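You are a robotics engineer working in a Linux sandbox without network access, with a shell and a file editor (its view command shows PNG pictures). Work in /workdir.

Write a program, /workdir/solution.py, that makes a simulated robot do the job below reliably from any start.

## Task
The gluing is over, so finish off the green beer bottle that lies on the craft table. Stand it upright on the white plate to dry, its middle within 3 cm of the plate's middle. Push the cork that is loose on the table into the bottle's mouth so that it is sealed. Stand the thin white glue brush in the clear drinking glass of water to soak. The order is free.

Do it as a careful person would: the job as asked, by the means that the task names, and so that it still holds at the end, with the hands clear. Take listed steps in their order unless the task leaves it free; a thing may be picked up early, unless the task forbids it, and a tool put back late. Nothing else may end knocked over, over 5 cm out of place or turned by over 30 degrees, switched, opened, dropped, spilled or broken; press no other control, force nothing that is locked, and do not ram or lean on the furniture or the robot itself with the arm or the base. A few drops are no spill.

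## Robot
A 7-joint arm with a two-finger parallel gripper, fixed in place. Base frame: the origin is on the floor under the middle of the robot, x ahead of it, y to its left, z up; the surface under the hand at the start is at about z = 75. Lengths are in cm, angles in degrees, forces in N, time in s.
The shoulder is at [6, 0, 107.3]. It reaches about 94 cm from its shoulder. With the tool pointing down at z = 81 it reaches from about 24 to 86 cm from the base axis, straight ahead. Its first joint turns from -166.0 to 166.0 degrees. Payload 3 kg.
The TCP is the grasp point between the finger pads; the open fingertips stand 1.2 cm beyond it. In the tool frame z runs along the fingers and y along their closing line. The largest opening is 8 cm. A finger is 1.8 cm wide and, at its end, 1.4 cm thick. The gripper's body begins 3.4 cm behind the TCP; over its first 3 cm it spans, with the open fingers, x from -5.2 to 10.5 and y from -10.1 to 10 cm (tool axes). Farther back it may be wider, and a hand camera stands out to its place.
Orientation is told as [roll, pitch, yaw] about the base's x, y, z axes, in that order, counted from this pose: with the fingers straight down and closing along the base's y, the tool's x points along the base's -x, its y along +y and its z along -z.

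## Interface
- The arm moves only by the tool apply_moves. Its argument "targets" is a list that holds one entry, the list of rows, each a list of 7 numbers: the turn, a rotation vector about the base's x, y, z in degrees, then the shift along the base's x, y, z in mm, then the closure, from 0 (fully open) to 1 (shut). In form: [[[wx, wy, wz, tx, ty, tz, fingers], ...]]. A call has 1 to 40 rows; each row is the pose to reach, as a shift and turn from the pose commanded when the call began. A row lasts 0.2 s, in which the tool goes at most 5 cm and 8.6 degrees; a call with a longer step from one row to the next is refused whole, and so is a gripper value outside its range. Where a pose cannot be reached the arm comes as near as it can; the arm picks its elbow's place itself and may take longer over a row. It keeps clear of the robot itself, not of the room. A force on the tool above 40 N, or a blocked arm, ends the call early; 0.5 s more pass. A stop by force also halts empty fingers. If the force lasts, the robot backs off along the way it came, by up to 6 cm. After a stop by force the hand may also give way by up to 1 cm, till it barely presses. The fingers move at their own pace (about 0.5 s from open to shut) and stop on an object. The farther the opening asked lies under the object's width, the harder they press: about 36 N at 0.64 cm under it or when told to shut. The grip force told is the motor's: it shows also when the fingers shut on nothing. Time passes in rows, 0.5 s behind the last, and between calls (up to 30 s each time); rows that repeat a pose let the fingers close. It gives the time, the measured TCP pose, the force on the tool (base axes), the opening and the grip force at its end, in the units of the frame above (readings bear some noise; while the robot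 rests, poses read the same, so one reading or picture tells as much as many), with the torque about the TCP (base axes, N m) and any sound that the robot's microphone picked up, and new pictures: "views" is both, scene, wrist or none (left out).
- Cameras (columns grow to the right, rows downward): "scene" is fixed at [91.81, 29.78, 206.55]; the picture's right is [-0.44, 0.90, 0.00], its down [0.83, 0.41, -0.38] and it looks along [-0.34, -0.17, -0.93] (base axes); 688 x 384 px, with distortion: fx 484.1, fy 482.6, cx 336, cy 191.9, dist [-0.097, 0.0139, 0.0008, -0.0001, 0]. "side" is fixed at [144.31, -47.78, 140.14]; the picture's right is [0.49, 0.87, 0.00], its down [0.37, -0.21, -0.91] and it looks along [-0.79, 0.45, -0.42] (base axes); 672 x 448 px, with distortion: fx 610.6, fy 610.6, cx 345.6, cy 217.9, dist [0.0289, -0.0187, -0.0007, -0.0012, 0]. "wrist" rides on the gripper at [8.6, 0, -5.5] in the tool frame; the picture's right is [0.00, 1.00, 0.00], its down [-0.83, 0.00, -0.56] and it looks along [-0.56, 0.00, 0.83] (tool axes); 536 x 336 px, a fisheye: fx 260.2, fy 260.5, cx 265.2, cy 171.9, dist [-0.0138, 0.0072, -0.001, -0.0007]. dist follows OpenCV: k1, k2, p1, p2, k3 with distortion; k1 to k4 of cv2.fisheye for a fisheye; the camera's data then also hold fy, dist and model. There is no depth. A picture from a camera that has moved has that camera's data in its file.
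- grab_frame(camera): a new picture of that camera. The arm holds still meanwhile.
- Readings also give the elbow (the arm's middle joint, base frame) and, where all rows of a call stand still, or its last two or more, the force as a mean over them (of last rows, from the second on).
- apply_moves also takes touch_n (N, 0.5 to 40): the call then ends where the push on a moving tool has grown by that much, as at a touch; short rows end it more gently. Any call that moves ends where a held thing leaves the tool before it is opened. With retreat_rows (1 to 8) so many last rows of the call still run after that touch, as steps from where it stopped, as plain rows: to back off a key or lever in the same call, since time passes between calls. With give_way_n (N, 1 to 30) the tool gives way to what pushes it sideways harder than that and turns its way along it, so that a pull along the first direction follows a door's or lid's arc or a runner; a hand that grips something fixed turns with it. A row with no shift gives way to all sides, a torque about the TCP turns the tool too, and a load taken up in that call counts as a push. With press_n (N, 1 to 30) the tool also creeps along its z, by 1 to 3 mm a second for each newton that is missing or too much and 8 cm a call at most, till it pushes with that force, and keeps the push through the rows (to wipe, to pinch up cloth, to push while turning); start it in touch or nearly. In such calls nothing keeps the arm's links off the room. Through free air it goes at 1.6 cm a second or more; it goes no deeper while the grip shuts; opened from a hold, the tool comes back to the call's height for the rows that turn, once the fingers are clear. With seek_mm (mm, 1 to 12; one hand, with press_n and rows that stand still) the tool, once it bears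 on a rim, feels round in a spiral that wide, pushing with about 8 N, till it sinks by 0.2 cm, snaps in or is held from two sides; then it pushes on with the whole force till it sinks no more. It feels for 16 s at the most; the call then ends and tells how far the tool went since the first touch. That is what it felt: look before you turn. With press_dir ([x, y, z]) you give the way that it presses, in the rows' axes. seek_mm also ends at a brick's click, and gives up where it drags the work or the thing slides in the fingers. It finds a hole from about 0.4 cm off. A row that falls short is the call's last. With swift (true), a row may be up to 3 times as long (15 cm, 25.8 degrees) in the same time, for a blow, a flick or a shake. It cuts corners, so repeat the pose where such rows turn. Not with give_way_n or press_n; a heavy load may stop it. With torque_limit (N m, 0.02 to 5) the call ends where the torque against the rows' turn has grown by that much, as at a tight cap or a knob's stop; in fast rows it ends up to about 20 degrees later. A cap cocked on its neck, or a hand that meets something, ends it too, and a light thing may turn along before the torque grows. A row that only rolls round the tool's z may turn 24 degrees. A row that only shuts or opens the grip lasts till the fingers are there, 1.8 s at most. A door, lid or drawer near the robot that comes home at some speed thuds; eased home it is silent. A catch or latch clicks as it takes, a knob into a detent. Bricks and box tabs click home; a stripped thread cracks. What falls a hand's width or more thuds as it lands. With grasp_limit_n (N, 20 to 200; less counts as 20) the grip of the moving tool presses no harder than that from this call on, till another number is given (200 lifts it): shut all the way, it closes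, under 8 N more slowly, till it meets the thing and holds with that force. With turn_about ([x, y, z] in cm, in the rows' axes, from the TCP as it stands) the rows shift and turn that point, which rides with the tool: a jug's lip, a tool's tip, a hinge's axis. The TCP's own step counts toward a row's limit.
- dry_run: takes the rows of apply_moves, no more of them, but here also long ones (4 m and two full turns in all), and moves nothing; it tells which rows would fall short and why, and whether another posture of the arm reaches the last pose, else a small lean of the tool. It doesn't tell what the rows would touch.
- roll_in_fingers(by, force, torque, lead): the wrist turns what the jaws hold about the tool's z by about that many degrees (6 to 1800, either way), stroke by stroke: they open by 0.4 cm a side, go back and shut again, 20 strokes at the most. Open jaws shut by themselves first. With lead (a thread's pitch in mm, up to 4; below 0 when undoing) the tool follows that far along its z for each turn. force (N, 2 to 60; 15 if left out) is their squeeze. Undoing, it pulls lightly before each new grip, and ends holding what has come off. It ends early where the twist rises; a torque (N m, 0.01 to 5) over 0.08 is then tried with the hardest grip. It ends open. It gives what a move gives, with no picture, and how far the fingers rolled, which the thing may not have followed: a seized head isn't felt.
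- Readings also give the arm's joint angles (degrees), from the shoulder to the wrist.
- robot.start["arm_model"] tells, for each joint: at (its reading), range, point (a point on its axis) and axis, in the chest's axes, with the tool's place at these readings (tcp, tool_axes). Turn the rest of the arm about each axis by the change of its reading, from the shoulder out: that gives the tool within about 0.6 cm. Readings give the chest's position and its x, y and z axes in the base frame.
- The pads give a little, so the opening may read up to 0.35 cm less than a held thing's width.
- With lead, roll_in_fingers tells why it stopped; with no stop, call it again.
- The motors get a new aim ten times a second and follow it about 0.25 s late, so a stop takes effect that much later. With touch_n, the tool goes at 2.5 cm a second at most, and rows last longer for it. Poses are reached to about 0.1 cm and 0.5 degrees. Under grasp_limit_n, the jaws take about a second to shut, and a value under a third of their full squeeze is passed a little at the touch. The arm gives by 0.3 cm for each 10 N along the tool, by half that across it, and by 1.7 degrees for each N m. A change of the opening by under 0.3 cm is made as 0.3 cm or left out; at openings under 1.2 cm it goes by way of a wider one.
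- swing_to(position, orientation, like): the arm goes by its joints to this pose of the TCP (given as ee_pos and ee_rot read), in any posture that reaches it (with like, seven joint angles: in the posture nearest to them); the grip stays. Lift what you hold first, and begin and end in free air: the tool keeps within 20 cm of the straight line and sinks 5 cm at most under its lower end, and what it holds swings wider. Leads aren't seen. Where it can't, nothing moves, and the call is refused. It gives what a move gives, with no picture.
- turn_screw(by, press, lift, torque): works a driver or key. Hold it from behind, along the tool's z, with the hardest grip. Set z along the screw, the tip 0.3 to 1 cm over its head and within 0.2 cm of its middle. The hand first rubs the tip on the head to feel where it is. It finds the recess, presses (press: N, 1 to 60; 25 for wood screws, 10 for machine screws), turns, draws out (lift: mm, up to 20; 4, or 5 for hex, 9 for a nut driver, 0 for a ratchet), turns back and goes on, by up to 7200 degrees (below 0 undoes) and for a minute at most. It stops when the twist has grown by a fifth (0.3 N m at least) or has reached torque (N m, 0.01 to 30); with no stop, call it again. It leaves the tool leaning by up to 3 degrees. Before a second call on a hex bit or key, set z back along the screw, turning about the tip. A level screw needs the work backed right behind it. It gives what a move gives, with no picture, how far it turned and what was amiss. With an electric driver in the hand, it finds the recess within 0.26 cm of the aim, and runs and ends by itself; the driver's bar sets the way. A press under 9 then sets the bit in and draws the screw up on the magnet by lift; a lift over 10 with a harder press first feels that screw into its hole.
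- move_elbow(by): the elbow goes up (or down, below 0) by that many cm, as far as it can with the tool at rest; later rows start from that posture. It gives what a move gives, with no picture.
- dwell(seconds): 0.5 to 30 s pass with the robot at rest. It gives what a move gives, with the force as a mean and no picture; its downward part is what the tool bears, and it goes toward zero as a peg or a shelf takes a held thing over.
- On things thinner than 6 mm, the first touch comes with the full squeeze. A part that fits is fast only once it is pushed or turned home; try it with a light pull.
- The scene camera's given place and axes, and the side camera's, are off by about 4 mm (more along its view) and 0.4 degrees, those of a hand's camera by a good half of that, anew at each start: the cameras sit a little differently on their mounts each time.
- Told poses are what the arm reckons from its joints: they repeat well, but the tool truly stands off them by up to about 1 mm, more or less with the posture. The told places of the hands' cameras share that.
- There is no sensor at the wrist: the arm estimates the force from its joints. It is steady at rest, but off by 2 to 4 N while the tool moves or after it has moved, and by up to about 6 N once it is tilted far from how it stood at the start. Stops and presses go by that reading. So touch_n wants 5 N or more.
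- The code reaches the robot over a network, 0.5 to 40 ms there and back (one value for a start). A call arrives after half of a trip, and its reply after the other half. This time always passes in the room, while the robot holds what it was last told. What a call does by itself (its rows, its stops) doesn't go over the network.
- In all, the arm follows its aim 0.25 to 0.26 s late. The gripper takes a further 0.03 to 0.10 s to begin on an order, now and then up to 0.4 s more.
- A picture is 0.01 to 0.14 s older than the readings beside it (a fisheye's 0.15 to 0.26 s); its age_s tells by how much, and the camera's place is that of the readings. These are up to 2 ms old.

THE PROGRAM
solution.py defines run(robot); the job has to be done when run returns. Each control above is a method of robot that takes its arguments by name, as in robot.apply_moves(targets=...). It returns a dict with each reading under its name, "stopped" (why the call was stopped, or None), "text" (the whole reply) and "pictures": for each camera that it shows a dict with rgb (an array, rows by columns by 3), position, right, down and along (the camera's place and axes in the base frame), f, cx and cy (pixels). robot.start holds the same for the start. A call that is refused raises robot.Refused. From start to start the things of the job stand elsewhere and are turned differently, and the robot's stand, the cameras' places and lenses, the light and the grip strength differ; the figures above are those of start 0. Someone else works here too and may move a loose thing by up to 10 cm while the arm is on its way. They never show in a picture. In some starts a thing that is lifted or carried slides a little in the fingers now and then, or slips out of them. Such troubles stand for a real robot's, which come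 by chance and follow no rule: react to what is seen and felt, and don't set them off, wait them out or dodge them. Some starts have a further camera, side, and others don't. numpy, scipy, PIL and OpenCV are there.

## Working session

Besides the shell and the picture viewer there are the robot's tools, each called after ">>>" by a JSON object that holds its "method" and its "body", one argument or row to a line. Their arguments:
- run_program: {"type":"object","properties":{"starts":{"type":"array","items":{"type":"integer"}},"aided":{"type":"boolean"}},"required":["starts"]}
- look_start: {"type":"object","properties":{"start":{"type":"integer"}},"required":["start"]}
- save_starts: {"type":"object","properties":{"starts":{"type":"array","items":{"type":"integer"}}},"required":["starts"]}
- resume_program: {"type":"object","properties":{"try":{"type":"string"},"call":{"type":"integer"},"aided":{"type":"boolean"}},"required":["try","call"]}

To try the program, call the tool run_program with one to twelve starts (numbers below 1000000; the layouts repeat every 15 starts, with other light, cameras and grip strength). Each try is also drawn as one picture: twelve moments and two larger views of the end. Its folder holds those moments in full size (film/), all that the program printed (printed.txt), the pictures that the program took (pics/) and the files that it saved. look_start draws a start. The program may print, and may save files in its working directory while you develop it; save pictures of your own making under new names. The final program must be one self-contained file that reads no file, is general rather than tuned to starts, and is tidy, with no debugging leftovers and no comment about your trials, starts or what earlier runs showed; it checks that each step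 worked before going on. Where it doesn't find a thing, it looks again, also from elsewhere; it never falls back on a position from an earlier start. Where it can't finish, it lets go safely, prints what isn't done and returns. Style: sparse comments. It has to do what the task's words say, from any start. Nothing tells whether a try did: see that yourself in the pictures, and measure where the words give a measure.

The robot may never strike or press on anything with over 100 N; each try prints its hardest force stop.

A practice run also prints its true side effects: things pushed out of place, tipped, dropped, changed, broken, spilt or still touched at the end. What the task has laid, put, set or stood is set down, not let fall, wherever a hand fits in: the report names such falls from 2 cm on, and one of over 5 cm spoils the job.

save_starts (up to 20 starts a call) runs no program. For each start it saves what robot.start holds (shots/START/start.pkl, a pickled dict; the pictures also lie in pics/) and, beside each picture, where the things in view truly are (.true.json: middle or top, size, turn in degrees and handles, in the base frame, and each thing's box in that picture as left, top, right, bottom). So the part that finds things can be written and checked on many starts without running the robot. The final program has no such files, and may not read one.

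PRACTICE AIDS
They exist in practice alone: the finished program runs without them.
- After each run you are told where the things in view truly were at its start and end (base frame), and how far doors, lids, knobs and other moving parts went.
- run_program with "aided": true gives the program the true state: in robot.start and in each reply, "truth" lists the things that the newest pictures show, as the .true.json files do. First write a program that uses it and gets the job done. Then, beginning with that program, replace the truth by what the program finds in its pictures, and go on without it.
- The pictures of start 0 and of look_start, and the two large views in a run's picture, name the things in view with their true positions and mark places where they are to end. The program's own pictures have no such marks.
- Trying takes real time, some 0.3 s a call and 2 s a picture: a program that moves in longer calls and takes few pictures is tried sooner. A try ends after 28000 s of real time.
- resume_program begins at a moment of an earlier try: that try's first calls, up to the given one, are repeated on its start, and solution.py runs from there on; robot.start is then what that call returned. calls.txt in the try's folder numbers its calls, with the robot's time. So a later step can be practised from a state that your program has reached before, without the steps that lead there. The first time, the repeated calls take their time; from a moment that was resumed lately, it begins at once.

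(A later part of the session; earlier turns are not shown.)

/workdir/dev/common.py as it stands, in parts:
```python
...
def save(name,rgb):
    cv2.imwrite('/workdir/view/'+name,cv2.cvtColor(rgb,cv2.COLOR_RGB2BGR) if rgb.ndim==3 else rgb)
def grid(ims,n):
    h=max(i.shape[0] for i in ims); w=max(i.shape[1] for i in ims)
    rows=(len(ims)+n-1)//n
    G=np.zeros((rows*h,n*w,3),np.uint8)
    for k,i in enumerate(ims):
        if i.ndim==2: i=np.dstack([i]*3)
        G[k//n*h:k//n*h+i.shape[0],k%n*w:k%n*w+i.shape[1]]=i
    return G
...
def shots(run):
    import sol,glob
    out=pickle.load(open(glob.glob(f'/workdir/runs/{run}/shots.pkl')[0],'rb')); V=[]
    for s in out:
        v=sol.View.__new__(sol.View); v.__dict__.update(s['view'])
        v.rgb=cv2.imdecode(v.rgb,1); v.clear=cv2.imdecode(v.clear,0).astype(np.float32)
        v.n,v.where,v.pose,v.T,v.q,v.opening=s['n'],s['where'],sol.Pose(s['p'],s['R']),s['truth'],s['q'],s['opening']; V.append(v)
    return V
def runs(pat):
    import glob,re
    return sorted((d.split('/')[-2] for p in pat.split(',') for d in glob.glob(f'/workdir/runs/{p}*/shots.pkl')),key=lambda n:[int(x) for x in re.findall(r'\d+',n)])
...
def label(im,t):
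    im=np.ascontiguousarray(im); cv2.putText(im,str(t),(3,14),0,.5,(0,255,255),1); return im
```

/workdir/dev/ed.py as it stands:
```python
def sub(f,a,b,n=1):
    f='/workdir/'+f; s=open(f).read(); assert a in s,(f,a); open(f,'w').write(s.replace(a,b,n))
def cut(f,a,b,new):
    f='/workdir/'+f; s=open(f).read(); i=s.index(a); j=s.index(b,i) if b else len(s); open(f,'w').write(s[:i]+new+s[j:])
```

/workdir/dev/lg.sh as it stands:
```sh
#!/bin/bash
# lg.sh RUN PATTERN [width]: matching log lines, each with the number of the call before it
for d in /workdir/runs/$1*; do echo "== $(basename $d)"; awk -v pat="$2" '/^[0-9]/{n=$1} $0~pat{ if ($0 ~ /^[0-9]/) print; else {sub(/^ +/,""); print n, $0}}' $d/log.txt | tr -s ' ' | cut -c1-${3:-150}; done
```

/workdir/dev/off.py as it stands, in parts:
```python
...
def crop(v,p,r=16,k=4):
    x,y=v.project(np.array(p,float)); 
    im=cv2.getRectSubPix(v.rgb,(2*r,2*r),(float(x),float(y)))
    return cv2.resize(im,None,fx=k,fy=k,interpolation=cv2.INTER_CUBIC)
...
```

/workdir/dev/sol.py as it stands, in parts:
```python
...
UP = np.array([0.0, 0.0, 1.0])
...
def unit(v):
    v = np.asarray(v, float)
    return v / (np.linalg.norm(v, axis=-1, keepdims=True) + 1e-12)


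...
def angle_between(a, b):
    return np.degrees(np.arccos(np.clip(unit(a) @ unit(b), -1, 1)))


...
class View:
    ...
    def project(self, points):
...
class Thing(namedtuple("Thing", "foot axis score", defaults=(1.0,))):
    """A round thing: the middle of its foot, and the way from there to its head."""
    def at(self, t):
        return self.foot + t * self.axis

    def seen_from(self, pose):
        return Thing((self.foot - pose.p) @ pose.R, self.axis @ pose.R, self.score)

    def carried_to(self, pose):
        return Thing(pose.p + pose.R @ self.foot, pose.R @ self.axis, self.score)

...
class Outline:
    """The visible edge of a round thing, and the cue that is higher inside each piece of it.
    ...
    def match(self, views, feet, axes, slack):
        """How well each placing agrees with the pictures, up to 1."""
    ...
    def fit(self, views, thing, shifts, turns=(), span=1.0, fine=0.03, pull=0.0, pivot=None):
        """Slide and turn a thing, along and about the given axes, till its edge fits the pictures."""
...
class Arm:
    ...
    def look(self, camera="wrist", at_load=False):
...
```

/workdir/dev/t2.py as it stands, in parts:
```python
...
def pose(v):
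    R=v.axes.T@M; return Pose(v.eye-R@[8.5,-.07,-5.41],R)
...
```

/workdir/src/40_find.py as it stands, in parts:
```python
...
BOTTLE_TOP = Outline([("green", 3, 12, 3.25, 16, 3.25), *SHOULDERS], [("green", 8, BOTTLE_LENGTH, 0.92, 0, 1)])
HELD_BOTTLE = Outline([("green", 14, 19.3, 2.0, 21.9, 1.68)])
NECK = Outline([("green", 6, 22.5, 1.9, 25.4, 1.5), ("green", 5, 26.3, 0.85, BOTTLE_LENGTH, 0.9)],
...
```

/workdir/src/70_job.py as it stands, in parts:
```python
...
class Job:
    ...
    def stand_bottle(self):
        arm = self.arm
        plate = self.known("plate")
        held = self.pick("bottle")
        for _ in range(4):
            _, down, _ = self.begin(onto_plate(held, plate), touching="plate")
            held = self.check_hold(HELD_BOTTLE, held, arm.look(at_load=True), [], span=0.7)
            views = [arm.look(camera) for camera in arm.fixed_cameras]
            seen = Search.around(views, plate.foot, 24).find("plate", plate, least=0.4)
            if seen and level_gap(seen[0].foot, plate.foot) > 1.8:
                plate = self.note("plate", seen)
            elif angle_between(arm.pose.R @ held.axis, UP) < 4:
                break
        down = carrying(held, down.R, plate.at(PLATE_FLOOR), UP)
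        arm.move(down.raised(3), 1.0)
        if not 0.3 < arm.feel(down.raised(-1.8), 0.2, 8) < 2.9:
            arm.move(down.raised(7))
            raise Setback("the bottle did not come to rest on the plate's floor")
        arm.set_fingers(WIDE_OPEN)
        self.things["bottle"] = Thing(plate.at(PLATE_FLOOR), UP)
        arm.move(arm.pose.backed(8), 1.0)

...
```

>>> {"method": "run_program", "body": {
  "starts": [5,6,8,9,10,12,14],
  "aided": true
}}

```text
start 5: the program ran to its end; ended at 180 s after 117 calls; force stops 0; side effects: none; picture: runs/009_start5/film.png
truly, at the start (base frame, cm): beer bottle middle [46.4, 19.0, 78.7], turned -148.0 degrees; plate top [77.6, 27.9, 75.3], turned -6.0 degrees; glue brush middle [54.3, 38.1, 75.4], turned -110.0 degrees; rinsing glass middle [51.8, -0.8, 80.0], turned -85.0 degrees; pink paint tube cap middle [41.5, 42.2, 84.5], turned 37.0 degrees; paint bottle cap middle [40.0, 43.7, 85.0], turned 60.0 degrees; glue jar middle [42.8, 35.3, 79.7], turned 90.0 degrees; paint bottle cap middle [38.9, 45.6, 86.2], turned 110.0 degrees; white paint tube cap middle [42.5, 45.8, 84.6], turned 108.0 degrees; purple paint tube cap middle [36.5, 43.6, 84.5], turned -67.0 degrees; glue jar lid middle [42.8, 26.9, 75.7], turned 89.0 degrees; pink paint tube middle [41.2, 42.6, 80.0], turned 37.0 degrees; blue sand jar lid middle [40.0, -4.5, 82.6], turned 78.0 degrees; paint bottle middle [40.0, 43.7, 80.4], turned 60.0 degrees; white paint tube middle [42.0, 45.7, 80.1], turned 108.0 degrees; purple paint tube middle [37.1, 43.9, 80.1], turned -67.0 degrees
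truly, at the end (base frame, cm): beer bottle middle [77.2, 27.4, 89.3], turned 111.0 degrees; plate top [77.6, 27.9, 75.3], turned -6.0 degrees; glue brush middle [50.8, 0.9, 83.6], turned -60.0 degrees; rinsing glass middle [51.8, -0.8, 80.0], turned -85.0 degrees; bottle cork middle [77.2, 27.4, 102.9], turned 106.0 degrees; plate middle [77.6, 27.9, 76.1], turned -6.0 degrees; yellow sand jar middle [72.5, 8.5, 78.9], turned 82.0 degrees; teaspoon middle [76.0, 45.5, 75.7], turned -176.0 degrees; yellow sand jar lid middle [80.5, 2.5, 75.5], turned 90.0 degrees
truly, parts that move: small spray bottle trigger turns from 0 (shut) to 20 (open) degrees: -0 at the start, -0 to -0 on the way, -0 at the end; banding wheel plate turns from 0 (shut) to 360 (open) degrees: -0 at the start, -0 to -0 on the way, -0 at the end; spares drawer slides from 0 (shut) to 95 (open) mm: 0 at the start, 0 to 0 on the way, 0 at the end; sticks drawer slides from 0 (shut) to 95 (open) mm: 0 at the start, 0 to 0 on the way, 0 at the end; tubes drawer slides from 0 (shut) to 95 (open) mm: 0 at the start, 0 to 0 on the way, 0 at the end; corks drawer slides from 0 (shut) to 95 (open) mm: 0 at the start, 0 to 0 on the way, 0 at the end; dial turns from 0 (shut) to 355 (open) degrees: 0 at the start, 0 to 0 on the way, 0 at the end; paper drawer slides from 0 (shut) to 320 (open) mm: 0 at the start, 0 to 0 on the way, 0 at the end
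117 Done.
117 time 179.5 cpu 25

start 6: the program ran to its end; ended at 173 s after 113 calls; force stops 0; side effects: none; picture: runs/009_start6/film.png
truly, at the start (base frame, cm): beer bottle middle [41.4, 19.0, 78.7], turned -148.0 degrees; plate top [64.6, 29.3, 75.3], turned 90.0 degrees; glue brush middle [49.3, 38.1, 75.4], turned -110.0 degrees; rinsing glass middle [63.4, -1.9, 80.0], turned 155.0 degrees; blue sand jar lid middle [35.0, -4.5, 82.6], turned 78.0 degrees; small spray bottle trigger middle [39.0, -23.0, 93.0], turned to -0.0 degrees (shut 0.0, open 20.0); red sand jar lid middle [35.8, -14.0, 82.6], turned 87.0 degrees; blue sand jar middle [35.0, -4.5, 78.9], turned 78.0 degrees; funnel middle [47.7, -12.6, 79.1], turned -70.0 degrees; yellow sand jar middle [67.5, 8.5, 78.9], turned 82.0 degrees; red sand jar middle [35.8, -14.0, 78.9], turned 87.0 degrees; mixing cup middle [61.5, -14.5, 78.0], turned 90.0 degrees; small spray bottle middle [36.0, -23.5, 86.2], turned -170.0 degrees; glue jar lid middle [37.8, 26.9, 75.7], turned 89.0 degrees; yellow sand jar lid middle [75.5, 2.5, 75.5], turned 90.0 degrees; glue jar middle [37.8, 35.3, 79.7], turned 90.0 degrees
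truly, at the end (base frame, cm): beer bottle middle [65.4, 30.1, 89.3], turned 151.0 degrees; plate top [64.6, 29.3, 75.3], turned 90.0 degrees; glue brush middle [62.3, -0.3, 83.6], turned -59.0 degrees; rinsing glass middle [63.4, -1.9, 80.0], turned 155.0 degrees; bottle cork middle [65.4, 30.1, 102.9], turned 129.0 degrees; plate middle [64.6, 29.3, 76.1], turned 90.0 degrees; yellow sand jar middle [67.5, 8.5, 78.9], turned 82.0 degrees; teaspoon middle [71.0, 45.5, 75.7], turned -176.0 degrees; pink paint tube cap middle [36.5, 42.2, 84.5], turned 37.0 degrees; white paint tube cap middle [37.5, 45.8, 84.6], turned 108.0 degrees; glue jar middle [37.8, 35.3, 79.7], turned 90.0 degrees; paint bottle cap middle [35.0, 43.7, 85.0], turned 60.0 degrees; paint bottle cap middle [33.9, 45.6, 86.2], turned 110.0 degrees; glue jar lid middle [37.8, 26.9, 75.6], turned 89.0 degrees; white paint tube middle [37.0, 45.7, 80.1], turned 108.0 degrees; yellow sand jar lid middle [75.5, 2.5, 75.5], turned 90.0 degrees
truly, parts that move: small spray bottle trigger turns from 0 (shut) to 20 (open) degrees: -0 at the start, -0 to -0 on the way, -0 at the end; banding wheel plate turns from 0 (shut) to 360 (open) degrees: -0 at the start, -0 to -0 on the way, -0 at the end; spares drawer slides from 0 (shut) to 95 (open) mm: 0 at the start, 0 to 0 on the way, 0 at the end; dial turns from 0 (shut) to 355 (open) degrees: 0 at the start, 0 to 0 on the way, 0 at the end; sticks drawer slides from 0 (shut) to 95 (open) mm: 0 at the start, 0 to 0 on the way, 0 at the end
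113 Done.
113 time 173.0 cpu 24

start 8: the program ran to its end; ended at 172 s after 116 calls; force stops 0; side effects: none; picture: runs/009_start8/film.png
truly, at the start (base frame, cm): beer bottle middle [48.6, 61.0, 78.7], turned 32.0 degrees; plate top [19.7, 51.8, 75.3], turned -8.0 degrees; glue brush middle [39.2, 32.6, 75.4], turned -10.0 degrees; rinsing glass middle [26.2, 81.4, 80.0], turned -85.0 degrees; white paint tube cap middle [52.5, 34.2, 84.6], turned -72.0 degrees; paint bottle cap middle [56.1, 34.4, 86.2], turned -70.0 degrees; pink paint tube cap middle [53.5, 37.7, 84.5], turned -143.0 degrees; paint bottle cap middle [55.0, 36.3, 85.0], turned -120.0 degrees; white paint tube middle [53.0, 34.3, 80.1], turned -72.0 degrees; purple paint tube cap middle [58.5, 36.4, 84.5], turned 113.0 degrees; paint bottle middle [56.1, 34.4, 81.0], turned -70.0 degrees; paint bottle middle [55.0, 36.3, 80.4], turned -120.0 degrees; purple paint tube middle [57.9, 36.1, 80.1], turned 113.0 degrees; flame tin middle [55.5, 35.1, 79.6], turned -90.0 degrees; teaspoon middle [19.0, 34.5, 75.7], turned 4.0 degrees; glue jar middle [52.2, 44.6, 79.7], turned -90.0 degrees
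truly, at the end (base frame, cm): beer bottle middle [20.1, 51.2, 89.3], turned 60.0 degrees; plate top [19.7, 51.8, 75.3], turned -8.0 degrees; glue brush middle [26.8, 83.3, 83.7], turned -102.0 degrees; rinsing glass middle [26.2, 81.4, 80.0], turned -85.0 degrees; bottle cork middle [20.1, 51.2, 102.9], turned -130.0 degrees; plate middle [19.7, 51.8, 76.1], turned -8.0 degrees; teaspoon middle [19.0, 34.5, 75.7], turned 4.0 degrees; yellow sand jar middle [22.5, 71.5, 78.9], turned -98.0 degrees; pink paint tube cap middle [53.5, 37.7, 84.5], turned -143.0 degrees; white paint tube cap middle [52.5, 34.2, 84.6], turned -72.0 degrees; paint bottle cap middle [55.0, 36.3, 85.0], turned -120.0 degrees; glue jar middle [52.2, 44.6, 79.7], turned -90.0 degrees
truly, parts that move: small spray bottle trigger turns from 0 (shut) to 20 (open) degrees: -0 at the start, -0 to -0 on the way, -0 at the end
116 Done.
116 time 171.7 cpu 22

start 9: the program ran to its end; ended at 182 s after 123 calls; force stops 0; side effects: none; picture: runs/009_start9/film.png
truly, at the start (base frame, cm): beer bottle middle [39.1, -12.3, 78.7], turned 167.0 degrees; plate top [68.7, -27.4, 75.3], turned 37.0 degrees; glue brush middle [58.3, -4.4, 75.4], turned -155.0 degrees; rinsing glass middle [41.1, -40.0, 80.0], turned -40.0 degrees; paint bottle cap middle [52.7, 11.8, 86.2], turned 65.0 degrees; paint bottle cap middle [52.1, 9.7, 85.0], turned 15.0 degrees; pink paint tube cap middle [52.1, 7.6, 84.5], turned -8.0 degrees; purple paint tube cap middle [49.6, 12.1, 84.5], turned -112.0 degrees; white paint tube cap middle [55.4, 9.4, 84.6], turned 63.0 degrees; glue jar middle [48.2, 1.8, 79.7], turned 45.0 degrees; pink paint tube middle [52.2, 8.0, 80.0], turned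 -8.0 degrees; purple paint tube middle [50.2, 11.8, 80.1], turned -112.0 degrees; white paint tube middle [54.9, 9.7, 80.1], turned 63.0 degrees; paint bottle middle [52.1, 9.7, 80.4], turned 15.0 degrees; paint bottle middle [52.7, 11.8, 81.0], turned 65.0 degrees; flame tin middle [52.6, 10.8, 79.6], turned 45.0 degrees
truly, at the end (base frame, cm): beer bottle middle [68.8, -26.4, 89.3], turned 171.0 degrees; plate top [68.7, -27.4, 75.3], turned 37.0 degrees; glue brush middle [43.0, -39.4, 83.6], turned -161.0 degrees; rinsing glass middle [41.1, -40.0, 80.0], turned -40.0 degrees; bottle cork middle [68.8, -26.4, 102.9], turned 68.0 degrees; plate middle [68.7, -27.4, 76.1], turned 37.0 degrees; yellow sand jar middle [50.2, -38.2, 78.9], turned 37.0 degrees; teaspoon middle [78.8, -14.5, 75.7], turned 139.0 degrees; yellow sand jar lid middle [51.6, -48.1, 75.5], turned 45.0 degrees
truly, parts that move: small spray bottle trigger turns from 0 (shut) to 20 (open) degrees: -0 at the start, -0 to -0 on the way, -0 at the end; banding wheel plate turns from 0 (shut) to 360 (open) degrees: -0 at the start, -0 to -0 on the way, -0 at the end; dial turns from 0 (shut) to 355 (open) degrees: 0 at the start, 0 to 0 on the way, 0 at the end
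123 Done.
123 time 181.8 cpu 29

start 10: the program ran to its end; ended at 208 s after 146 calls; force stops 0; side effects: none; picture: runs/009_start10/film.png
truly, at the start (base frame, cm): beer bottle middle [35.6, -15.8, 78.7], turned 167.0 degrees; plate top [59.3, -25.0, 75.3], turned 45.0 degrees; glue brush middle [54.8, -7.9, 75.4], turned -155.0 degrees; rinsing glass middle [38.0, -48.9, 80.0], turned 172.0 degrees; paint bottle cap middle [49.2, 8.3, 86.2], turned 65.0 degrees; paint bottle cap middle [48.6, 6.2, 85.0], turned 15.0 degrees; pink paint tube cap middle [48.6, 4.1, 84.5], turned -8.0 degrees; white paint tube cap middle [51.9, 5.9, 84.6], turned 63.0 degrees; purple paint tube cap middle [46.1, 8.5, 84.5], turned -112.0 degrees; pink paint tube middle [48.7, 4.5, 80.0], turned -8.0 degrees; white paint tube middle [51.4, 6.1, 80.1], turned 63.0 degrees; purple paint tube middle [46.7, 8.3, 80.1], turned -112.0 degrees; paint bottle middle [49.2, 8.3, 81.0], turned 65.0 degrees; paint bottle middle [48.6, 6.2, 80.4], turned 15.0 degrees; glue jar middle [44.6, -1.7, 79.7], turned 45.0 degrees; flame tin middle [49.1, 7.3, 79.6], turned 45.0 degrees
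truly, at the end (base frame, cm): beer bottle middle [60.1, -25.2, 89.3], turned 111.0 degrees; plate top [59.3, -25.0, 75.3], turned 45.0 degrees; glue brush middle [39.9, -49.1, 83.6], turned 178.0 degrees; rinsing glass middle [38.0, -48.9, 80.0], turned 172.0 degrees; bottle cork middle [60.1, -25.2, 102.9], turned 47.0 degrees; plate middle [59.3, -25.0, 76.1], turned 45.0 degrees; teaspoon middle [75.3, -18.0, 75.7], turned 139.0 degrees; yellow sand jar middle [46.7, -41.7, 78.9], turned 37.0 degrees; pink paint tube cap middle [48.6, 4.1, 84.5], turned -8.0 degrees; white paint tube cap middle [51.9, 5.9, 84.6], turned 63.0 degrees; paint bottle cap middle [48.6, 6.2, 85.0], turned 15.0 degrees; glue jar middle [44.6, -1.7, 79.7], turned 45.0 degrees; paint bottle cap middle [49.2, 8.3, 86.2], turned 65.0 degrees; pink paint tube middle [48.7, 4.5, 80.0], turned -8.0 degrees; purple paint tube cap middle [46.1, 8.5, 84.5], turned -112.0 degrees; glue jar lid middle [38.7, -7.7, 75.6], turned 44.0 degrees
truly, parts that move: small spray bottle trigger turns from 0 (shut) to 20 (open) degrees: -0 at the start, -0 to -0 on the way, -0 at the end; banding wheel plate turns from 0 (shut) to 360 (open) degrees: -0 at the start, -0 to -0 on the way, -0 at the end; spares drawer slides from 0 (shut) to 95 (open) mm: 0 at the start, 0 to 0 on the way, 0 at the end; dial turns from 0 (shut) to 355 (open) degrees: 0 at the start, 0 to 0 on the way, 0 at the end; tubes drawer slides from 0 (shut) to 95 (open) mm: 0 at the start, 0 to 0 on the way, 0 at the end; sticks drawer slides from 0 (shut) to 95 (open) mm: 0 at the start, 0 to 0 on the way, 0 at the end
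146 Done.
146 time 207.5 cpu 31

start 12: the program ran to its end; ended at 175 s after 118 calls; force stops 0; side effects: none; picture: runs/009_start12/film.png
truly, at the start (base frame, cm): beer bottle middle [36.4, 19.0, 78.7], turned -148.0 degrees; plate top [65.9, 29.8, 75.3], turned 86.0 degrees; glue brush middle [44.3, 38.1, 75.4], turned -110.0 degrees; rinsing glass middle [54.8, -1.7, 80.0], turned -95.0 degrees; paint bottle cap middle [28.9, 45.6, 86.2], turned 110.0 degrees; paint bottle cap middle [30.0, 43.7, 85.0], turned 60.0 degrees; pink paint tube cap middle [31.5, 42.2, 84.5], turned 37.0 degrees; purple paint tube cap middle [26.5, 43.6, 84.5], turned -67.0 degrees; white paint tube cap middle [32.5, 45.8, 84.6], turned 108.0 degrees; pink paint tube middle [31.2, 42.6, 80.0], turned 37.0 degrees; purple paint tube middle [27.1, 43.9, 80.1], turned -67.0 degrees; white paint tube middle [32.0, 45.7, 80.1], turned 108.0 degrees; paint bottle middle [28.9, 45.6, 81.0], turned 110.0 degrees; paint bottle middle [30.0, 43.7, 80.4], turned 60.0 degrees; glue jar middle [32.8, 35.3, 79.7], turned 90.0 degrees; flame tin middle [29.5, 44.9, 79.6], turned 90.0 degrees
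truly, at the end (base frame, cm): beer bottle middle [64.6, 30.9, 89.3], turned -140.0 degrees; plate top [65.9, 29.8, 75.3], turned 86.0 degrees; glue brush middle [55.8, 0.0, 83.6], turned -120.0 degrees; rinsing glass middle [54.8, -1.7, 80.0], turned -95.0 degrees; bottle cork middle [64.6, 30.9, 102.9], turned 111.0 degrees; plate middle [65.9, 29.8, 76.1], turned 86.0 degrees; teaspoon middle [66.0, 45.5, 75.7], turned -176.0 degrees; yellow sand jar middle [62.5, 8.5, 78.9], turned 82.0 degrees; pink paint tube cap middle [31.5, 42.2, 84.5], turned 37.0 degrees; white paint tube cap middle [32.5, 45.8, 84.6], turned 108.0 degrees; paint bottle cap middle [30.0, 43.7, 85.0], turned 60.0 degrees; glue jar middle [32.8, 35.3, 79.7], turned 90.0 degrees; paint bottle cap middle [28.9, 45.6, 86.2], turned 110.0 degrees; white paint tube middle [32.0, 45.7, 80.1], turned 108.0 degrees
truly, parts that move: small spray bottle trigger turns from 0 (shut) to 20 (open) degrees: -0 at the start, -0 to -0 on the way, -0 at the end; banding wheel plate turns from 0 (shut) to 360 (open) degrees: -0 at the start, -0 to -0 on the way, -0 at the end; spares drawer slides from 0 (shut) to 95 (open) mm: 0 at the start, 0 to 0 on the way, 0 at the end; sticks drawer slides from 0 (shut) to 95 (open) mm: 0 at the start, 0 to 0 on the way, 0 at the end; tubes drawer slides from 0 (shut) to 95 (open) mm: 0 at the start, 0 to 0 on the way, 0 at the end; dial turns from 0 (shut) to 355 (open) degrees: 0 at the start, 0 to 0 on the way, 0 at the end; corks drawer slides from 0 (shut) to 95 (open) mm: 0 at the start, 0 to 0 on the way, 0 at the end; kitchen scale tare button slides from 0 (shut) to 2 (open) mm: -0 at the start, -0 to -0 on the way, -0 at the end
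118 Done.
118 time 174.7 cpu 26

start 14: the program ran to its end; ended at 178 s after 115 calls; force stops 0; side effects: none; picture: runs/009_start14/film.png
truly, at the start (base frame, cm): beer bottle middle [36.4, 19.0, 78.7], turned -148.0 degrees; plate top [63.4, 26.0, 75.3], turned -99.0 degrees; glue brush middle [44.3, 38.2, 75.4], turned -110.0 degrees; rinsing glass middle [54.8, -3.1, 80.0], turned 65.0 degrees; small spray bottle trigger middle [34.0, -23.0, 93.0], turned to -0.0 degrees (shut 0.0, open 20.0); blue sand jar lid middle [30.0, -4.5, 82.6], turned 78.0 degrees; red sand jar lid middle [30.8, -14.0, 82.6], turned 87.0 degrees; blue sand jar middle [30.0, -4.5, 78.9], turned 78.0 degrees; funnel middle [42.7, -12.6, 79.1], turned -70.0 degrees; small spray bottle middle [31.0, -23.5, 86.2], turned -170.0 degrees; red sand jar middle [30.8, -14.0, 78.9], turned 87.0 degrees; mixing cup middle [56.5, -14.5, 78.0], turned 90.0 degrees; yellow sand jar middle [62.5, 8.5, 78.9], turned 82.0 degrees; banding wheel plate middle [38.5, -35.5, 80.5], turned to -0.0 degrees (shut 0.0, open 360.0); banding wheel middle [38.5, -35.5, 77.3], turned 90.0 degrees
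truly, at the end (base frame, cm): beer bottle middle [63.6, 25.7, 89.3], turned 31.0 degrees; plate top [63.4, 26.0, 75.3], turned -99.0 degrees; glue brush middle [56.3, -1.8, 83.6], turned -140.0 degrees; rinsing glass middle [54.8, -3.1, 80.0], turned 65.0 degrees; bottle cork middle [63.6, 25.7, 102.9], turned 88.0 degrees; plate middle [63.4, 26.0, 76.1], turned -99.0 degrees; yellow sand jar middle [62.5, 8.5, 78.9], turned 82.0 degrees; teaspoon middle [66.0, 45.5, 75.7], turned -176.0 degrees; yellow sand jar lid middle [70.5, 2.5, 75.5], turned 90.0 degrees; pink paint tube cap middle [31.5, 42.3, 84.5], turned 37.0 degrees; glue jar middle [32.8, 35.4, 79.7], turned 90.0 degrees
truly, parts that move: small spray bottle trigger turns from 0 (shut) to 20 (open) degrees: -0 at the start, -0 to -0 on the way, -0 at the end; banding wheel plate turns from 0 (shut) to 360 (open) degrees: -0 at the start, -0 to -0 on the way, -0 at the end; spares drawer slides from 0 (shut) to 95 (open) mm: 0 at the start, 0 to 0 on the way, 0 at the end; sticks drawer slides from 0 (shut) to 95 (open) mm: 0 at the start, 0 to 0 on the way, 0 at the end; tubes drawer slides from 0 (shut) to 95 (open) mm: 0 at the start, 0 to 0 on the way, 0 at the end; dial turns from 0 (shut) to 355 (open) degrees: 0 at the start, 0 to 0 on the way, 0 at the end; corks drawer slides from 0 (shut) to 95 (open) mm: 0 at the start, 0 to 0 on the way, 0 at the end
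115 Done.
115 time 177.6 cpu 25
```

```bash
cd /workdir; dev/lg.sh 009 'TRUTH beer|INHAND.*\] ->|HELD|TRUTH plate|TRUTH [^bg]' 135; dev/lg.sh 009_start12 '.' 175 | awk '$1>=50 && $1<=74' | grep -v look | sed 's/attempt\///; s/ M \[.*\] op/ op/'
```

```text
== 009_start10
58 fit HELD_BOTTLE score 0.80 moved [0.45 0.16 0.01] turned 2.1 tilt 1.8 4 err [-0.06 0.13 -0.05]
61 INHAND beer bottle [0.73 0. 0.79] -> [0.93 0.14 0.74] tilt 2
63 TRUTH beer bottle [59.7, -25.5, 89.4] -> [60.1, -25.2, 89.3] yaw 111.0 111.0 tilt 0
89 INHAND bottle cork [ 0.23 -0.13 1.37] -> [ 0.54 -0.11 1.12] tilt 11
125 TRUTH beer bottle [60.0, -25.2, 89.3] -> [60.5, -25.2, 89.4] yaw 111.0 111.0 tilt 2
126 TRUTH beer bottle [60.5, -25.2, 89.4] -> [60.1, -25.2, 89.3] yaw 111.0 111.0 tilt 0
== 009_start12
56 INHAND beer bottle [0.91 0.05 0.71] -> [ 0.21 -0.07 0.82] tilt 19
58 fit HELD_BOTTLE score 0.63 moved [ 0.68 -1.2 0.07] turned 6.1 tilt 6.1 0 err [ 0. -0.03 0.65]
62 fit HELD_BOTTLE score 0.64 moved [ 0. 0.01 -0. ] turned 0.0 tilt 0.1 6 err [ 0.13 -0.1 0.67]
67 TRUTH beer bottle [65.4, 29.7, 89.6] -> [64.6, 30.9, 89.3] yaw -139.0 -140.0 tilt 0
== 009_start14
36 INHAND glue brush [ 4.01 -0.05 3.16] -> [4.22 0.03 3.39] tilt 66
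56 INHAND beer bottle [ 1.14 -0.02 0.67] -> [ 0.51 -0.01 0.76] tilt 1
57 fit HELD_BOTTLE score 0.67 moved [-0.2 0.56 0.01] turned 2.6 tilt 2.7 1 err [-0.04 0.08 0.41]
62 TRUTH beer bottle [63.4, 26.4, 89.5] -> [63.6, 25.7, 89.3] yaw 32.0 31.0 tilt 0
== 009_start5
57 fit HELD_BOTTLE score 0.67 moved [ 0.6 -0.24 0.01] turned 2.9 tilt 2.6 2 err [ 0.01 -0.02 -0.57]
62 TRUTH beer bottle [77.6, 27.5, 89.4] -> [77.2, 27.4, 89.3] yaw 111.0 111.0 tilt 0
== 009_start6
54 INHAND beer bottle [0.86 0.06 0.62] -> [0.43 0.06 0.73] tilt 38
57 fit HELD_BOTTLE score 0.58 moved [0.47 0.69 0.02] turned 3.7 tilt 3.5 8 err [-0.14 -0.12 0.48]
62 TRUTH beer bottle [64.8, 29.4, 89.5] -> [65.4, 30.1, 89.3] yaw 151.0 151.0 tilt 0
== 009_start8
58 fit HELD_BOTTLE score 0.56 moved [-0.02 0.45 0.01] turned 2.0 tilt 2.0 0 err [ 0.03 0.03 -0.05]
63 TRUTH beer bottle [19.8, 51.6, 89.4] -> [20.1, 51.2, 89.3] yaw 62.0 60.0 tilt 0
== 009_start9
34 INHAND glue brush [ 4.02 -0.04 3.14] -> [ 4.23 -0.04 3.36] tilt 31
58 fit HELD_BOTTLE score 0.58 moved [0.76 2.25 0.22] turned 10.6 tilt 10.5 13 err [-0.16 -0.32 0.36]
62 fit HELD_BOTTLE score 0.55 moved [-0.01 -0.03 -0. ] turned 0.1 tilt 0.1 3 err [-0.13 -0.21 0.45]
67 TRUTH beer bottle [68.5, -27.1, 89.5] -> [68.8, -26.4, 89.3] yaw 171.0 171.0 tilt 0
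91 INHAND bottle cork [ 0.27 -0.02 1.39] -> [0.14 0.05 0.99] tilt 2
50 apply t 74.7 [36.92, 18.17, 84.65] [ 0 0 -57] F [-2.3, -1.2, -0.8] op 8.0 
51 apply t 78.0 [36.85, 18.21, 79.41] [ 0 0 -57] F [-1.3, -0.8, 0.3] op 8.0 
52 apply t 79.5 [36.85, 18.21, 79.41] [ 0 0 -57] F [-1.8, -0.9, 0.8] op 7.52 
52 INHAND beer bottle None -> [0.91 0.05 0.71] tilt 90
53 apply t 80.8 [36.87, 18.19, 86.42] [ 0 0 -57] F [-0.5, 0.3, -5.3] op 7.52 
53 plan stand_bottle/begin way [(30, 0)] gap/strain 10.1#21/0.0 4.6#21/0.0 3.6#34/0.0 cpu 0.4
54 swing t 83.0 [37.01, 15.51, 93.79] [-15 16 -78] F [-1.0, -1.6, -5.2] op 7.52 q [ 2 -15 17 155 26 56 76] dq 0 
55 swing t 84.5 [35.02, 17.33, 108.36] [-29 44 -90] F [-0.4, -0.1, -7.8] op 7.49 q [ 4 -24 2 146 42 91 72] dq 0 
56 swing t 86.5 [53.96, 23.58, 108.58] [ -42 71 -102] F [-2.2, -0.4, -6.6] op 7.49 q [ 11 16 -7 111 64 103 59] dq 1 
56 INHAND beer bottle [0.91 0.05 0.71] -> [ 0.21 -0.07 0.82] tilt 19
57 swing t 88.3 [65.88, 29.02, 95.37] [ -61 90 -121] F [-0.4, -0.7, -7.0] op 7.49 q [ 17 55 -16 76 85 115 47] dq 2 
58 fit HELD_BOTTLE score 0.63 moved [ 0.68 -1.2 0.07] turned 6.1 tilt 6.1 0 err [ 0. -0.03 0.65]
60 find plate scores [0.82, 0.82] at [65.79 29.75 75. ] [0. 0. 1.] err [-0.11 -0.05 -1.1 ] cpu 0.1
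60 plan stand_bottle/begin way [(30, 0)] gap/strain 8.9#21/0.0 3.9#21/0.0 2.5#34/0.0 cpu 0.4
61 swing t 90.3 [65.86, 29.13, 95.31] [180 84 120] F [-2.0, -0.1, -7.4] op 7.49 q [ 22 59 -23 75 95 122 48] dq 4 
62 fit HELD_BOTTLE score 0.64 moved [ 0. 0.01 -0. ] turned 0.0 tilt 0.1 6 err [ 0.13 -0.1 0.67]
64 find plate scores [0.81, 0.81] at [65.76 29.82 75. ] [0. 0. 1.] err [-0.14 0.02 -1.1 ] cpu 0.1
65 apply t 92.1 [65.81, 28.99, 91.27] [-180 84 120] F [-1.7, -1.8, -8.1] op 7.49 
66 apply t 95.2 [65.85, 29.05, 89.27] [178 84 118] F [-2.0, -0.2, -6.5] op 7.49 stopped in row 13: the force on the tool changed by as much 
67 apply t 96.7 [65.85, 29.05, 89.27] [178 84 118] F [-1.2, -0.8, -3.2] op 8.0 
67 TRUTH beer bottle [65.4, 29.7, 89.6] -> [64.6, 30.9, 89.3] yaw -139.0 -140.0 tilt 0
68 apply t 98.8 [69.78, 22.23, 88.4] [179 84 119] F [-1.6, -0.3, -3.1] op 8.0 
68 plan bottle_stands/inspect/begin way [(0, 0.0)] gap/strain 12.9#31/0.0 cpu 0.2
69 swing t 100.1 [69.7, 22.21, 93.43] [179 84 119] F [-2.2, -1.4, -1.7] op 8.0 q [ 12 69 -22 59 95 127 52] dq 2 
70 swing t 102.0 [64.84, 19.08, 101.29] [45 32 1] F [-0.8, -0.1, -2.0] op 8.0 q [ 14 29 -12 92 51 92 0] dq 1 
71 swing t 104.0 [56.76, 13.16, 111.67] [ 0 -10 61] F [-1.5, -0.6, -0.6] op 8.0 q [ 19 -9 -7 124 8 59 -52] dq 1 
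72 plan bottle_stands/inspect/begin way [(0, 0.0)] gap/strain 8.8#36/0.0 cpu 0.2
73 swing t 107.5 [46.98, 32.2, 111.61] [ 0 -10 -8] F [-0.1, -0.3, 0.5] op 8.0 q [ 23 -10 17 125 -5 58 50] dq 3 
74 find bottle scores [0.63, 0.63] at [64.66 30.8 89.25] [0. 0. 1.] err [ 0.06 -0.1 -0.05] cpu 0.4
74 find plate scores [0.77, 0.77] at [65.57 29.67 75. ] [0. 0. 1.] err [-0.33 -0.13 -0.3 ] cpu 0.1
74 plan cork_bottle/cork_in_mouth/inspect/begin way [(0, 0.0)] gap/strain 7.2#-2/0.0 cpu 0.1awk: warning: escape sequence `\]' treated as plain `]'
awk: warning: escape sequence `\]' treated as plain `]'
awk: warning: escape sequence `\]' treated as plain `]'
awk: warning: escape sequence `\]' treated as plain `]'
awk: warning: escape sequence `\]' treated as plain `]'
awk: warning: escape sequence `\]' treated as plain `]'
awk: warning: escape sequence `\]' treated as plain `]'
```

```bash
cd /workdir/dev; cat > t10.py <<'EOF'
from off import *
ims=[]
for run in ['009_start12','009_start9','009_start8']:
    V=shots(run)
    W=[v for v in V if v.where.endswith('stand_bottle')]
    row=[W[0].rgb.copy()]
    for v in W[1:3]:
        if not v.fisheye: row.append(crop(v,v.pose.p,84,2))
    ims.append(np.hstack(row))
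save('m.png',grid(ims,1))
EOF
python3 t10.py
```

```text
(no output)
```

View /workdir/view/m.png

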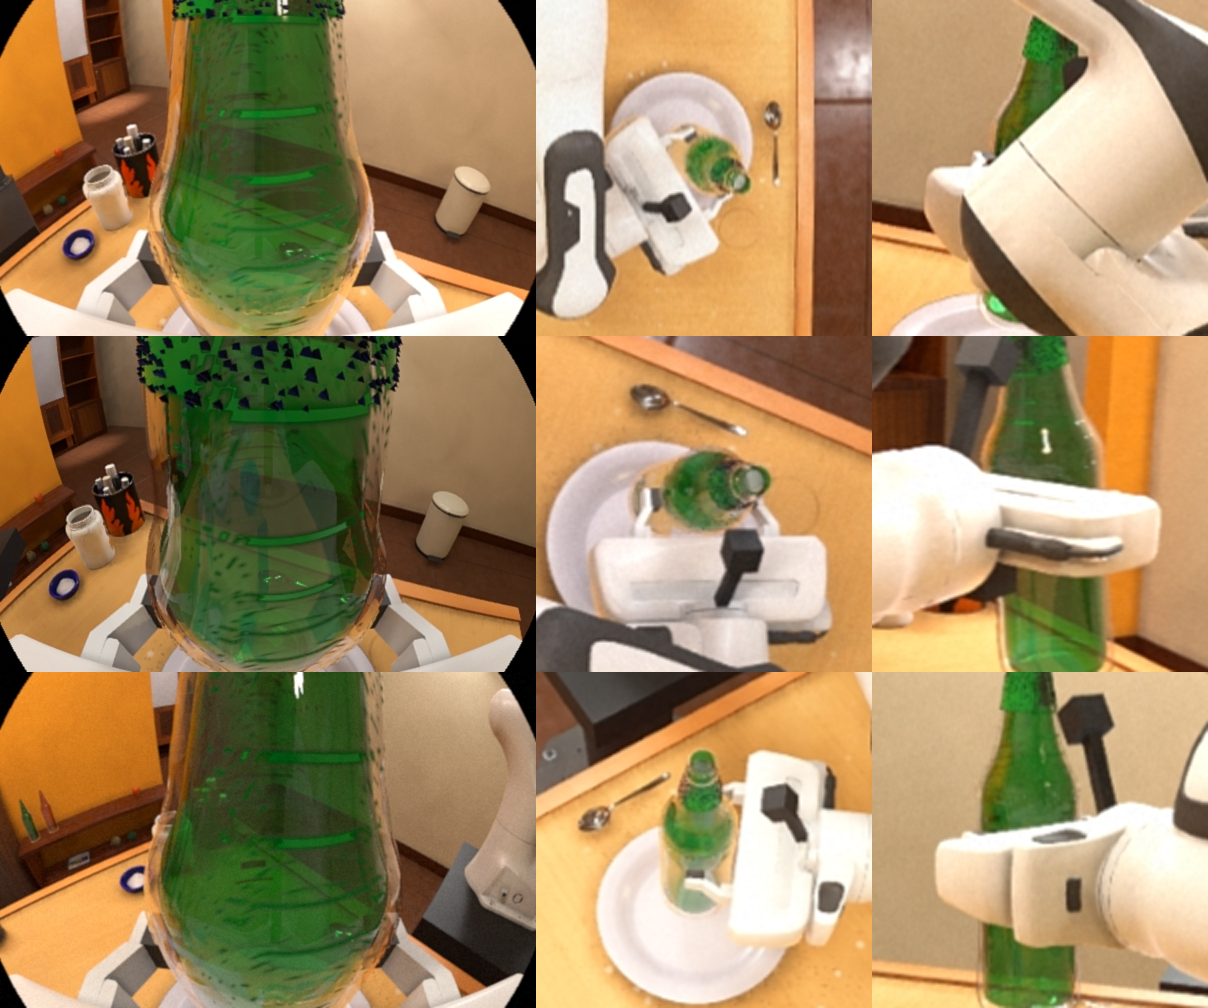

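```bash
cd /workdir/dev; cat >> off.py <<'EOF'
def held_bottles(pat):
    for run in runs(pat):
        V=shots(run)
        W=[v for v in V if v.where.endswith('stand_bottle') and v.fisheye and 7<v.opening<7.8]
        if W:
            v=W[0]; t=v.T['beer bottle']; c=(np.array(t['centre'])-v.pose.p)@v.pose.R
            yield run,v,c,t['tilt']
EOF
cat > t10.py <<'EOF'
from off import *
ims=[]
for run,v,c,tilt in held_bottles('007,008,009'):
    print(run,c,tilt,'hand tilt %.1f'%angle_between(v.pose.R[:,0],UP))
    if tilt>2: continue
    b=Thing(v.pose.p+v.pose.R@(c*[1,0,1])-13.9*UP,UP)
    ts=np.arange(24,10,-.05); rs=np.arange(-4.2,4.2,.05)
    to=v.eye-b.foot; d=np.linalg.norm(to[:2]); u=unit(to*[1,1,0]); w=np.cross(UP,u)
    P=b.foot+ts[:,None,None]*UP+rs[None,:,None]*w
    px=v.project(P).astype(np.float32)
    im=cv2.remap(v.rgb,px[...,0],px[...,1],1); g=cv2.remap((v.green*255).astype(np.uint8),px[...,0],px[...,1],1)
    ims.append(np.vstack([label(im,run),np.dstack([g]*3)]))
save('m.png',grid(ims[:7],7))
EOF
python3 t10.py
```

```text
007_start0 [-0.83  0.03  0.68] 89 hand tilt 89.7
007_start1 [-0.79 -0.04  0.78] 83 hand tilt 94.4
007_start2 [-0.82 -0.01  0.75] 83 hand tilt 94.8
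007_start3 [-0.7  -0.05  0.65] 90 hand tilt 94.8
007_start4 [-0.57 -0.02  0.63] 86 hand tilt 94.9
007_start5 [-0.45  0.02  0.87] 78 hand tilt 94.8
008_start5 [1.24 0.04 0.61] 2 hand tilt 0.0
008_start6 [0.86 0.04 0.6 ] 0 hand tilt 0.3
008_start7 [ 0.96 -0.08  0.59] 1 hand tilt 0.1
008_start8 [0.84 0.01 0.57] 1 hand tilt 0.2
008_start9 [1.23 0.01 0.6 ] 3 hand tilt 0.1
008_start11 [1.28 0.05 0.48] 7 hand tilt 0.3
008_start13 [ 0.85 -0.02  0.62] 1 hand tilt 0.2
009_start5 [ 1.45 -0.04  0.64] 2 hand tilt 0.3
009_start6 [0.41 0.04 0.7 ] 8 hand tilt 0.0
009_start8 [0.91 0.07 0.6 ] 0 hand tilt 0.3
009_start9 [0.54 0.04 0.79] 13 hand tilt 0.2
009_start10 [0.88 0.14 0.75] 4 hand tilt 3.7
009_start12 [0.23 0.01 0.78] 0 hand tilt 0.2
009_start14 [ 0.51 -0.01  0.76] 1 hand tilt 0.0
```

View /workdir/view/m.png

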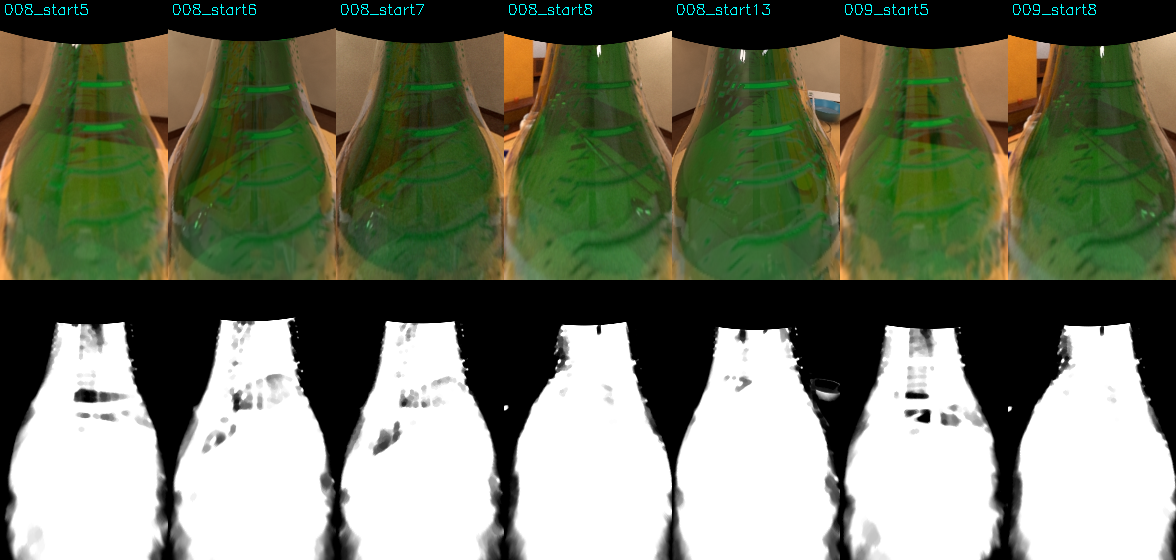

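```bash
cd /workdir/dev; cat > t10.py <<'EOF'
from off import *
H=list(held_bottles('008,009'))
G=[(v,Thing(v.pose.p+v.pose.R@(c*[1,0,1])-13.9*UP,UP)) for run,v,c,tilt in H if tilt<=1]
ts=np.array([15.5,16.5,17.5,18.5,19.5,20.5,22])
def O(r): return Outline([("green",6,ts[i],r[i],ts[i+1],r[i+1]) for i in range(len(ts)-1)])
r=np.array([3.3,3.2,2.85,2.4,2.0,1.8,1.68])
for sl in (.2,.12):
    r=optimize.minimize(lambda r:-sum(O(r).match([v],b.foot[None],b.axis[None],sl)[0] for v,b in G),r,method='Powell',bounds=[(x-.25,x+.25) for x in r],options=dict(maxiter=3,xtol=.01)).x
    print(r)
o=O(r)
for run,v,c,tilt in H:
    P=v.pose; held=Thing(np.array([-13,0,.65]),np.array([1.,0,0]))
    out=[]
    for span in (.5,.8):
        s=o.fit([v],held.carried_to(P),[P.R[:,0],.1*P.R[:,2]],[1.5*P.R[:,1],.3*P.R[:,2]],pivot=13,fine=.02,span=span).seen_from(P)
        out.append('s%.2f slide err %.2f pivot %.1f'%(s.score,s.at(13.9)[0]-c[0],np.degrees(np.arcsin(s.axis[2]))))
    print(run,'tilt',tilt,*out)
EOF
python3 t10.py
```

```text
[3.52 3.15 2.91 2.36 2.01 1.82 1.51]
[3.45 3.2  2.88 2.37 2.08 1.86 1.6 ]
008_start5 tilt 2 s0.77 slide err 0.16 pivot 1.0 s0.77 slide err 0.15 pivot 2.1
008_start6 tilt 0 s0.79 slide err 0.04 pivot -0.5 s0.79 slide err 0.04 pivot -0.9
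008_start7 tilt 1 s0.78 slide err 0.04 pivot -0.6 s0.78 slide err 0.04 pivot -0.3
008_start8 tilt 1 s0.67 slide err 0.19 pivot 1.7 s0.67 slide err 0.19 pivot 1.8
008_start9 tilt 3 s0.79 slide err -0.07 pivot -0.9 s0.79 slide err -0.07 pivot -1.9
008_start11 tilt 7 s0.78 slide err 0.15 pivot -6.2 s0.78 slide err 0.17 pivot -6.9
008_start13 tilt 1 s0.79 slide err 0.18 pivot 0.6 s0.79 slide err 0.19 pivot 0.2
009_start5 tilt 2 s0.76 slide err 0.13 pivot 1.0 s0.76 slide err 0.13 pivot 0.8
009_start6 tilt 8 s0.74 slide err -0.32 pivot -7.0 s0.73 slide err -0.34 pivot -6.1
009_start8 tilt 0 s0.67 slide err 0.25 pivot 2.0 s0.67 slide err 0.25 pivot 1.8
009_start9 tilt 13 s0.63 slide err -0.86 pivot -12.0 s0.64 slide err -0.85 pivot -12.4
009_start10 tilt 4 s0.78 slide err -0.02 pivot 2.4 s0.78 slide err -0.02 pivot 2.2
009_start12 tilt 0 s0.78 slide err -0.15 pivot 2.2 s0.78 slide err -0.14 pivot 2.1
009_start14 tilt 1 s0.79 slide err 0.03 pivot 0.4 s0.79 slide err 0.03 pivot -0.1
```

```bash
cd /workdir/dev; python3 - <<'EOF'
from ed import *
sub('src/40_find.py','HELD_BOTTLE = Outline([("green", 14, 19.3, 2.0, 21.9, 1.68)])','''HELD_BOTTLE = Outline([("green", 12, 15.5, 3.47, 17.5, 2.89), ("green", 6, 17.5, 2.87, 18.5, 2.37),
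                       ("green", 6, 18.5, 2.37, 19.5, 2.06), ("green", 12, 19.5, 2.05, 22, 1.59)])''')
sub('src/70_job.py','arm.look(at_load=True), [], span=0.7)','arm.look(at_load=True), [0.6 * held.axis], span=0.9)')
EOF
cd ..; dev/lg.sh 009_start10 '.' 165 | awk '$1>=85 && $1<=128' | grep -v 'look\|plan\|swing' | sed 's/attempt\///; s/ M \[.*\] op/ op/; s/: the force.*//' | grep 'fit\|stopped\|INHAND\|TRUTH'; cd dev;  cat > t10.py <<'EOF'
from off import *
ims=[]
for run in ['009_start10','009_start9','009_start5','009_start8']:
    V=shots(run)
    W=[v for v in V if 'insert' in v.where][:2]
    for v in W: ims.append(label(cv2.resize(v.rgb[90:300,195:335],None,fx=1.7,fy=1.7,interpolation=cv2.INTER_CUBIC),'%s %d'%(run[9:],v.n)))
save('m.png',grid(ims,6))
EOF
python3 t10.py
```

```text
87 INHAND bottle cork None -> [ 0.23 -0.13 1.37] tilt 0
89 INHAND bottle cork [ 0.23 -0.13 1.37] -> [ 0.54 -0.11 1.12] tilt 11
91 fit CORK score 0.65 moved [ 0.06 0.26 -0.04] turned 1.1 tilt 1.2 10 err [ 0.09 -0.1 -0.28]
91 fit NECK score 0.48 moved [-0.08 -0.06 0. ] turned 0.0 tilt 0.0 0 err [ 0.04 -0.04 0.04]
94 apply t 138.5 [60.16, -25.32, 105.83] [ -1 -16 -85] F [-1.1, -0.6, 0.8] op 1.98 stopped in row 11
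97 fit CORK score 0.65 moved [-0.05 -0.02 0.04] turned 1.1 tilt 1.0 10 err [ 0.08 -0.1 -0.31]
97 fit NECK score 0.49 moved [-0.05 -0.02 0. ] turned 0.0 tilt 0.0 0 err [0.07 0. 0.04]
100 apply t 145.2 [60.19, -25.3, 105.81] [ 0 -16 -85] F [-0.5, 0.0, 1.7] op 1.98 stopped in row 11
103 fit CORK score 0.64 moved [-0.02 0.05 0.06] turned 0.4 tilt 0.4 10 err [ 0.14 -0.11 -0.22]
103 fit NECK score 0.51 moved [-0.04 -0.03 0. ] turned 0.0 tilt 0.0 0 err [ 0.08 -0.01 0.04]
106 apply t 152.0 [60.42, -25.41, 105.85] [ 1 -15 -85] F [-0.4, -0.1, 1.5] op 1.98 stopped in row 11
109 fit CORK score 0.64 moved [0. 0.16 0.09] turned 1.2 tilt 1.1 11 err [ 0.14 0.03 -0.17]
109 fit NECK score 0.50 moved [-0.04 0.02 0. ] turned 0.0 tilt 0.0 0 err [0.09 0.03 0.04]
112 apply t 158.7 [60.35, -25.23, 105.85] [ 0 -17 -85] F [-0.2, -0.5, 1.9] op 1.98 stopped in row 11
115 fit CORK score 0.66 moved [ 0.01 -0.02 -0.01] turned 1.8 tilt 1.9 9 err [ 0.05 0.04 -0.13]
115 fit NECK score 0.49 moved [-0.03 -0.02 0. ] turned 0.0 tilt 0.0 0 err [ 0.1 -0. 0.04]
118 apply t 165.6 [60.1, -25.31, 105.83] [ -1 -15 -85] F [0.6, -1.0, 1.5] op 1.98 stopped in row 11
121 fit CORK score 0.65 moved [0.03 0.07 0.05] turned 1.9 tilt 1.7 11 err [ 0.08 0.13 -0.13]
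121 fit NECK score 0.49 moved [-0.03 0. 0. ] turned 0.0 tilt 0.0 0 err [0.1 0.02 0.04]
125 TRUTH beer bottle [60.0, -25.2, 89.3] -> [60.5, -25.2, 89.4] yaw 111.0 111.0 tilt 2
125 TRUTH bottle cork [60.0, -25.3, 103.5] -> [60.8, -25.2, 103.1] yaw 46.0 46.0 tilt 1
126 TRUTH beer bottle [60.5, -25.2, 89.4] -> [60.1, -25.2, 89.3] yaw 111.0 111.0 tilt 0
126 TRUTH bottle cork [60.8, -25.2, 103.1] -> [60.1, -25.2, 103.0] yaw 46.0 47.0 tilt 0
```

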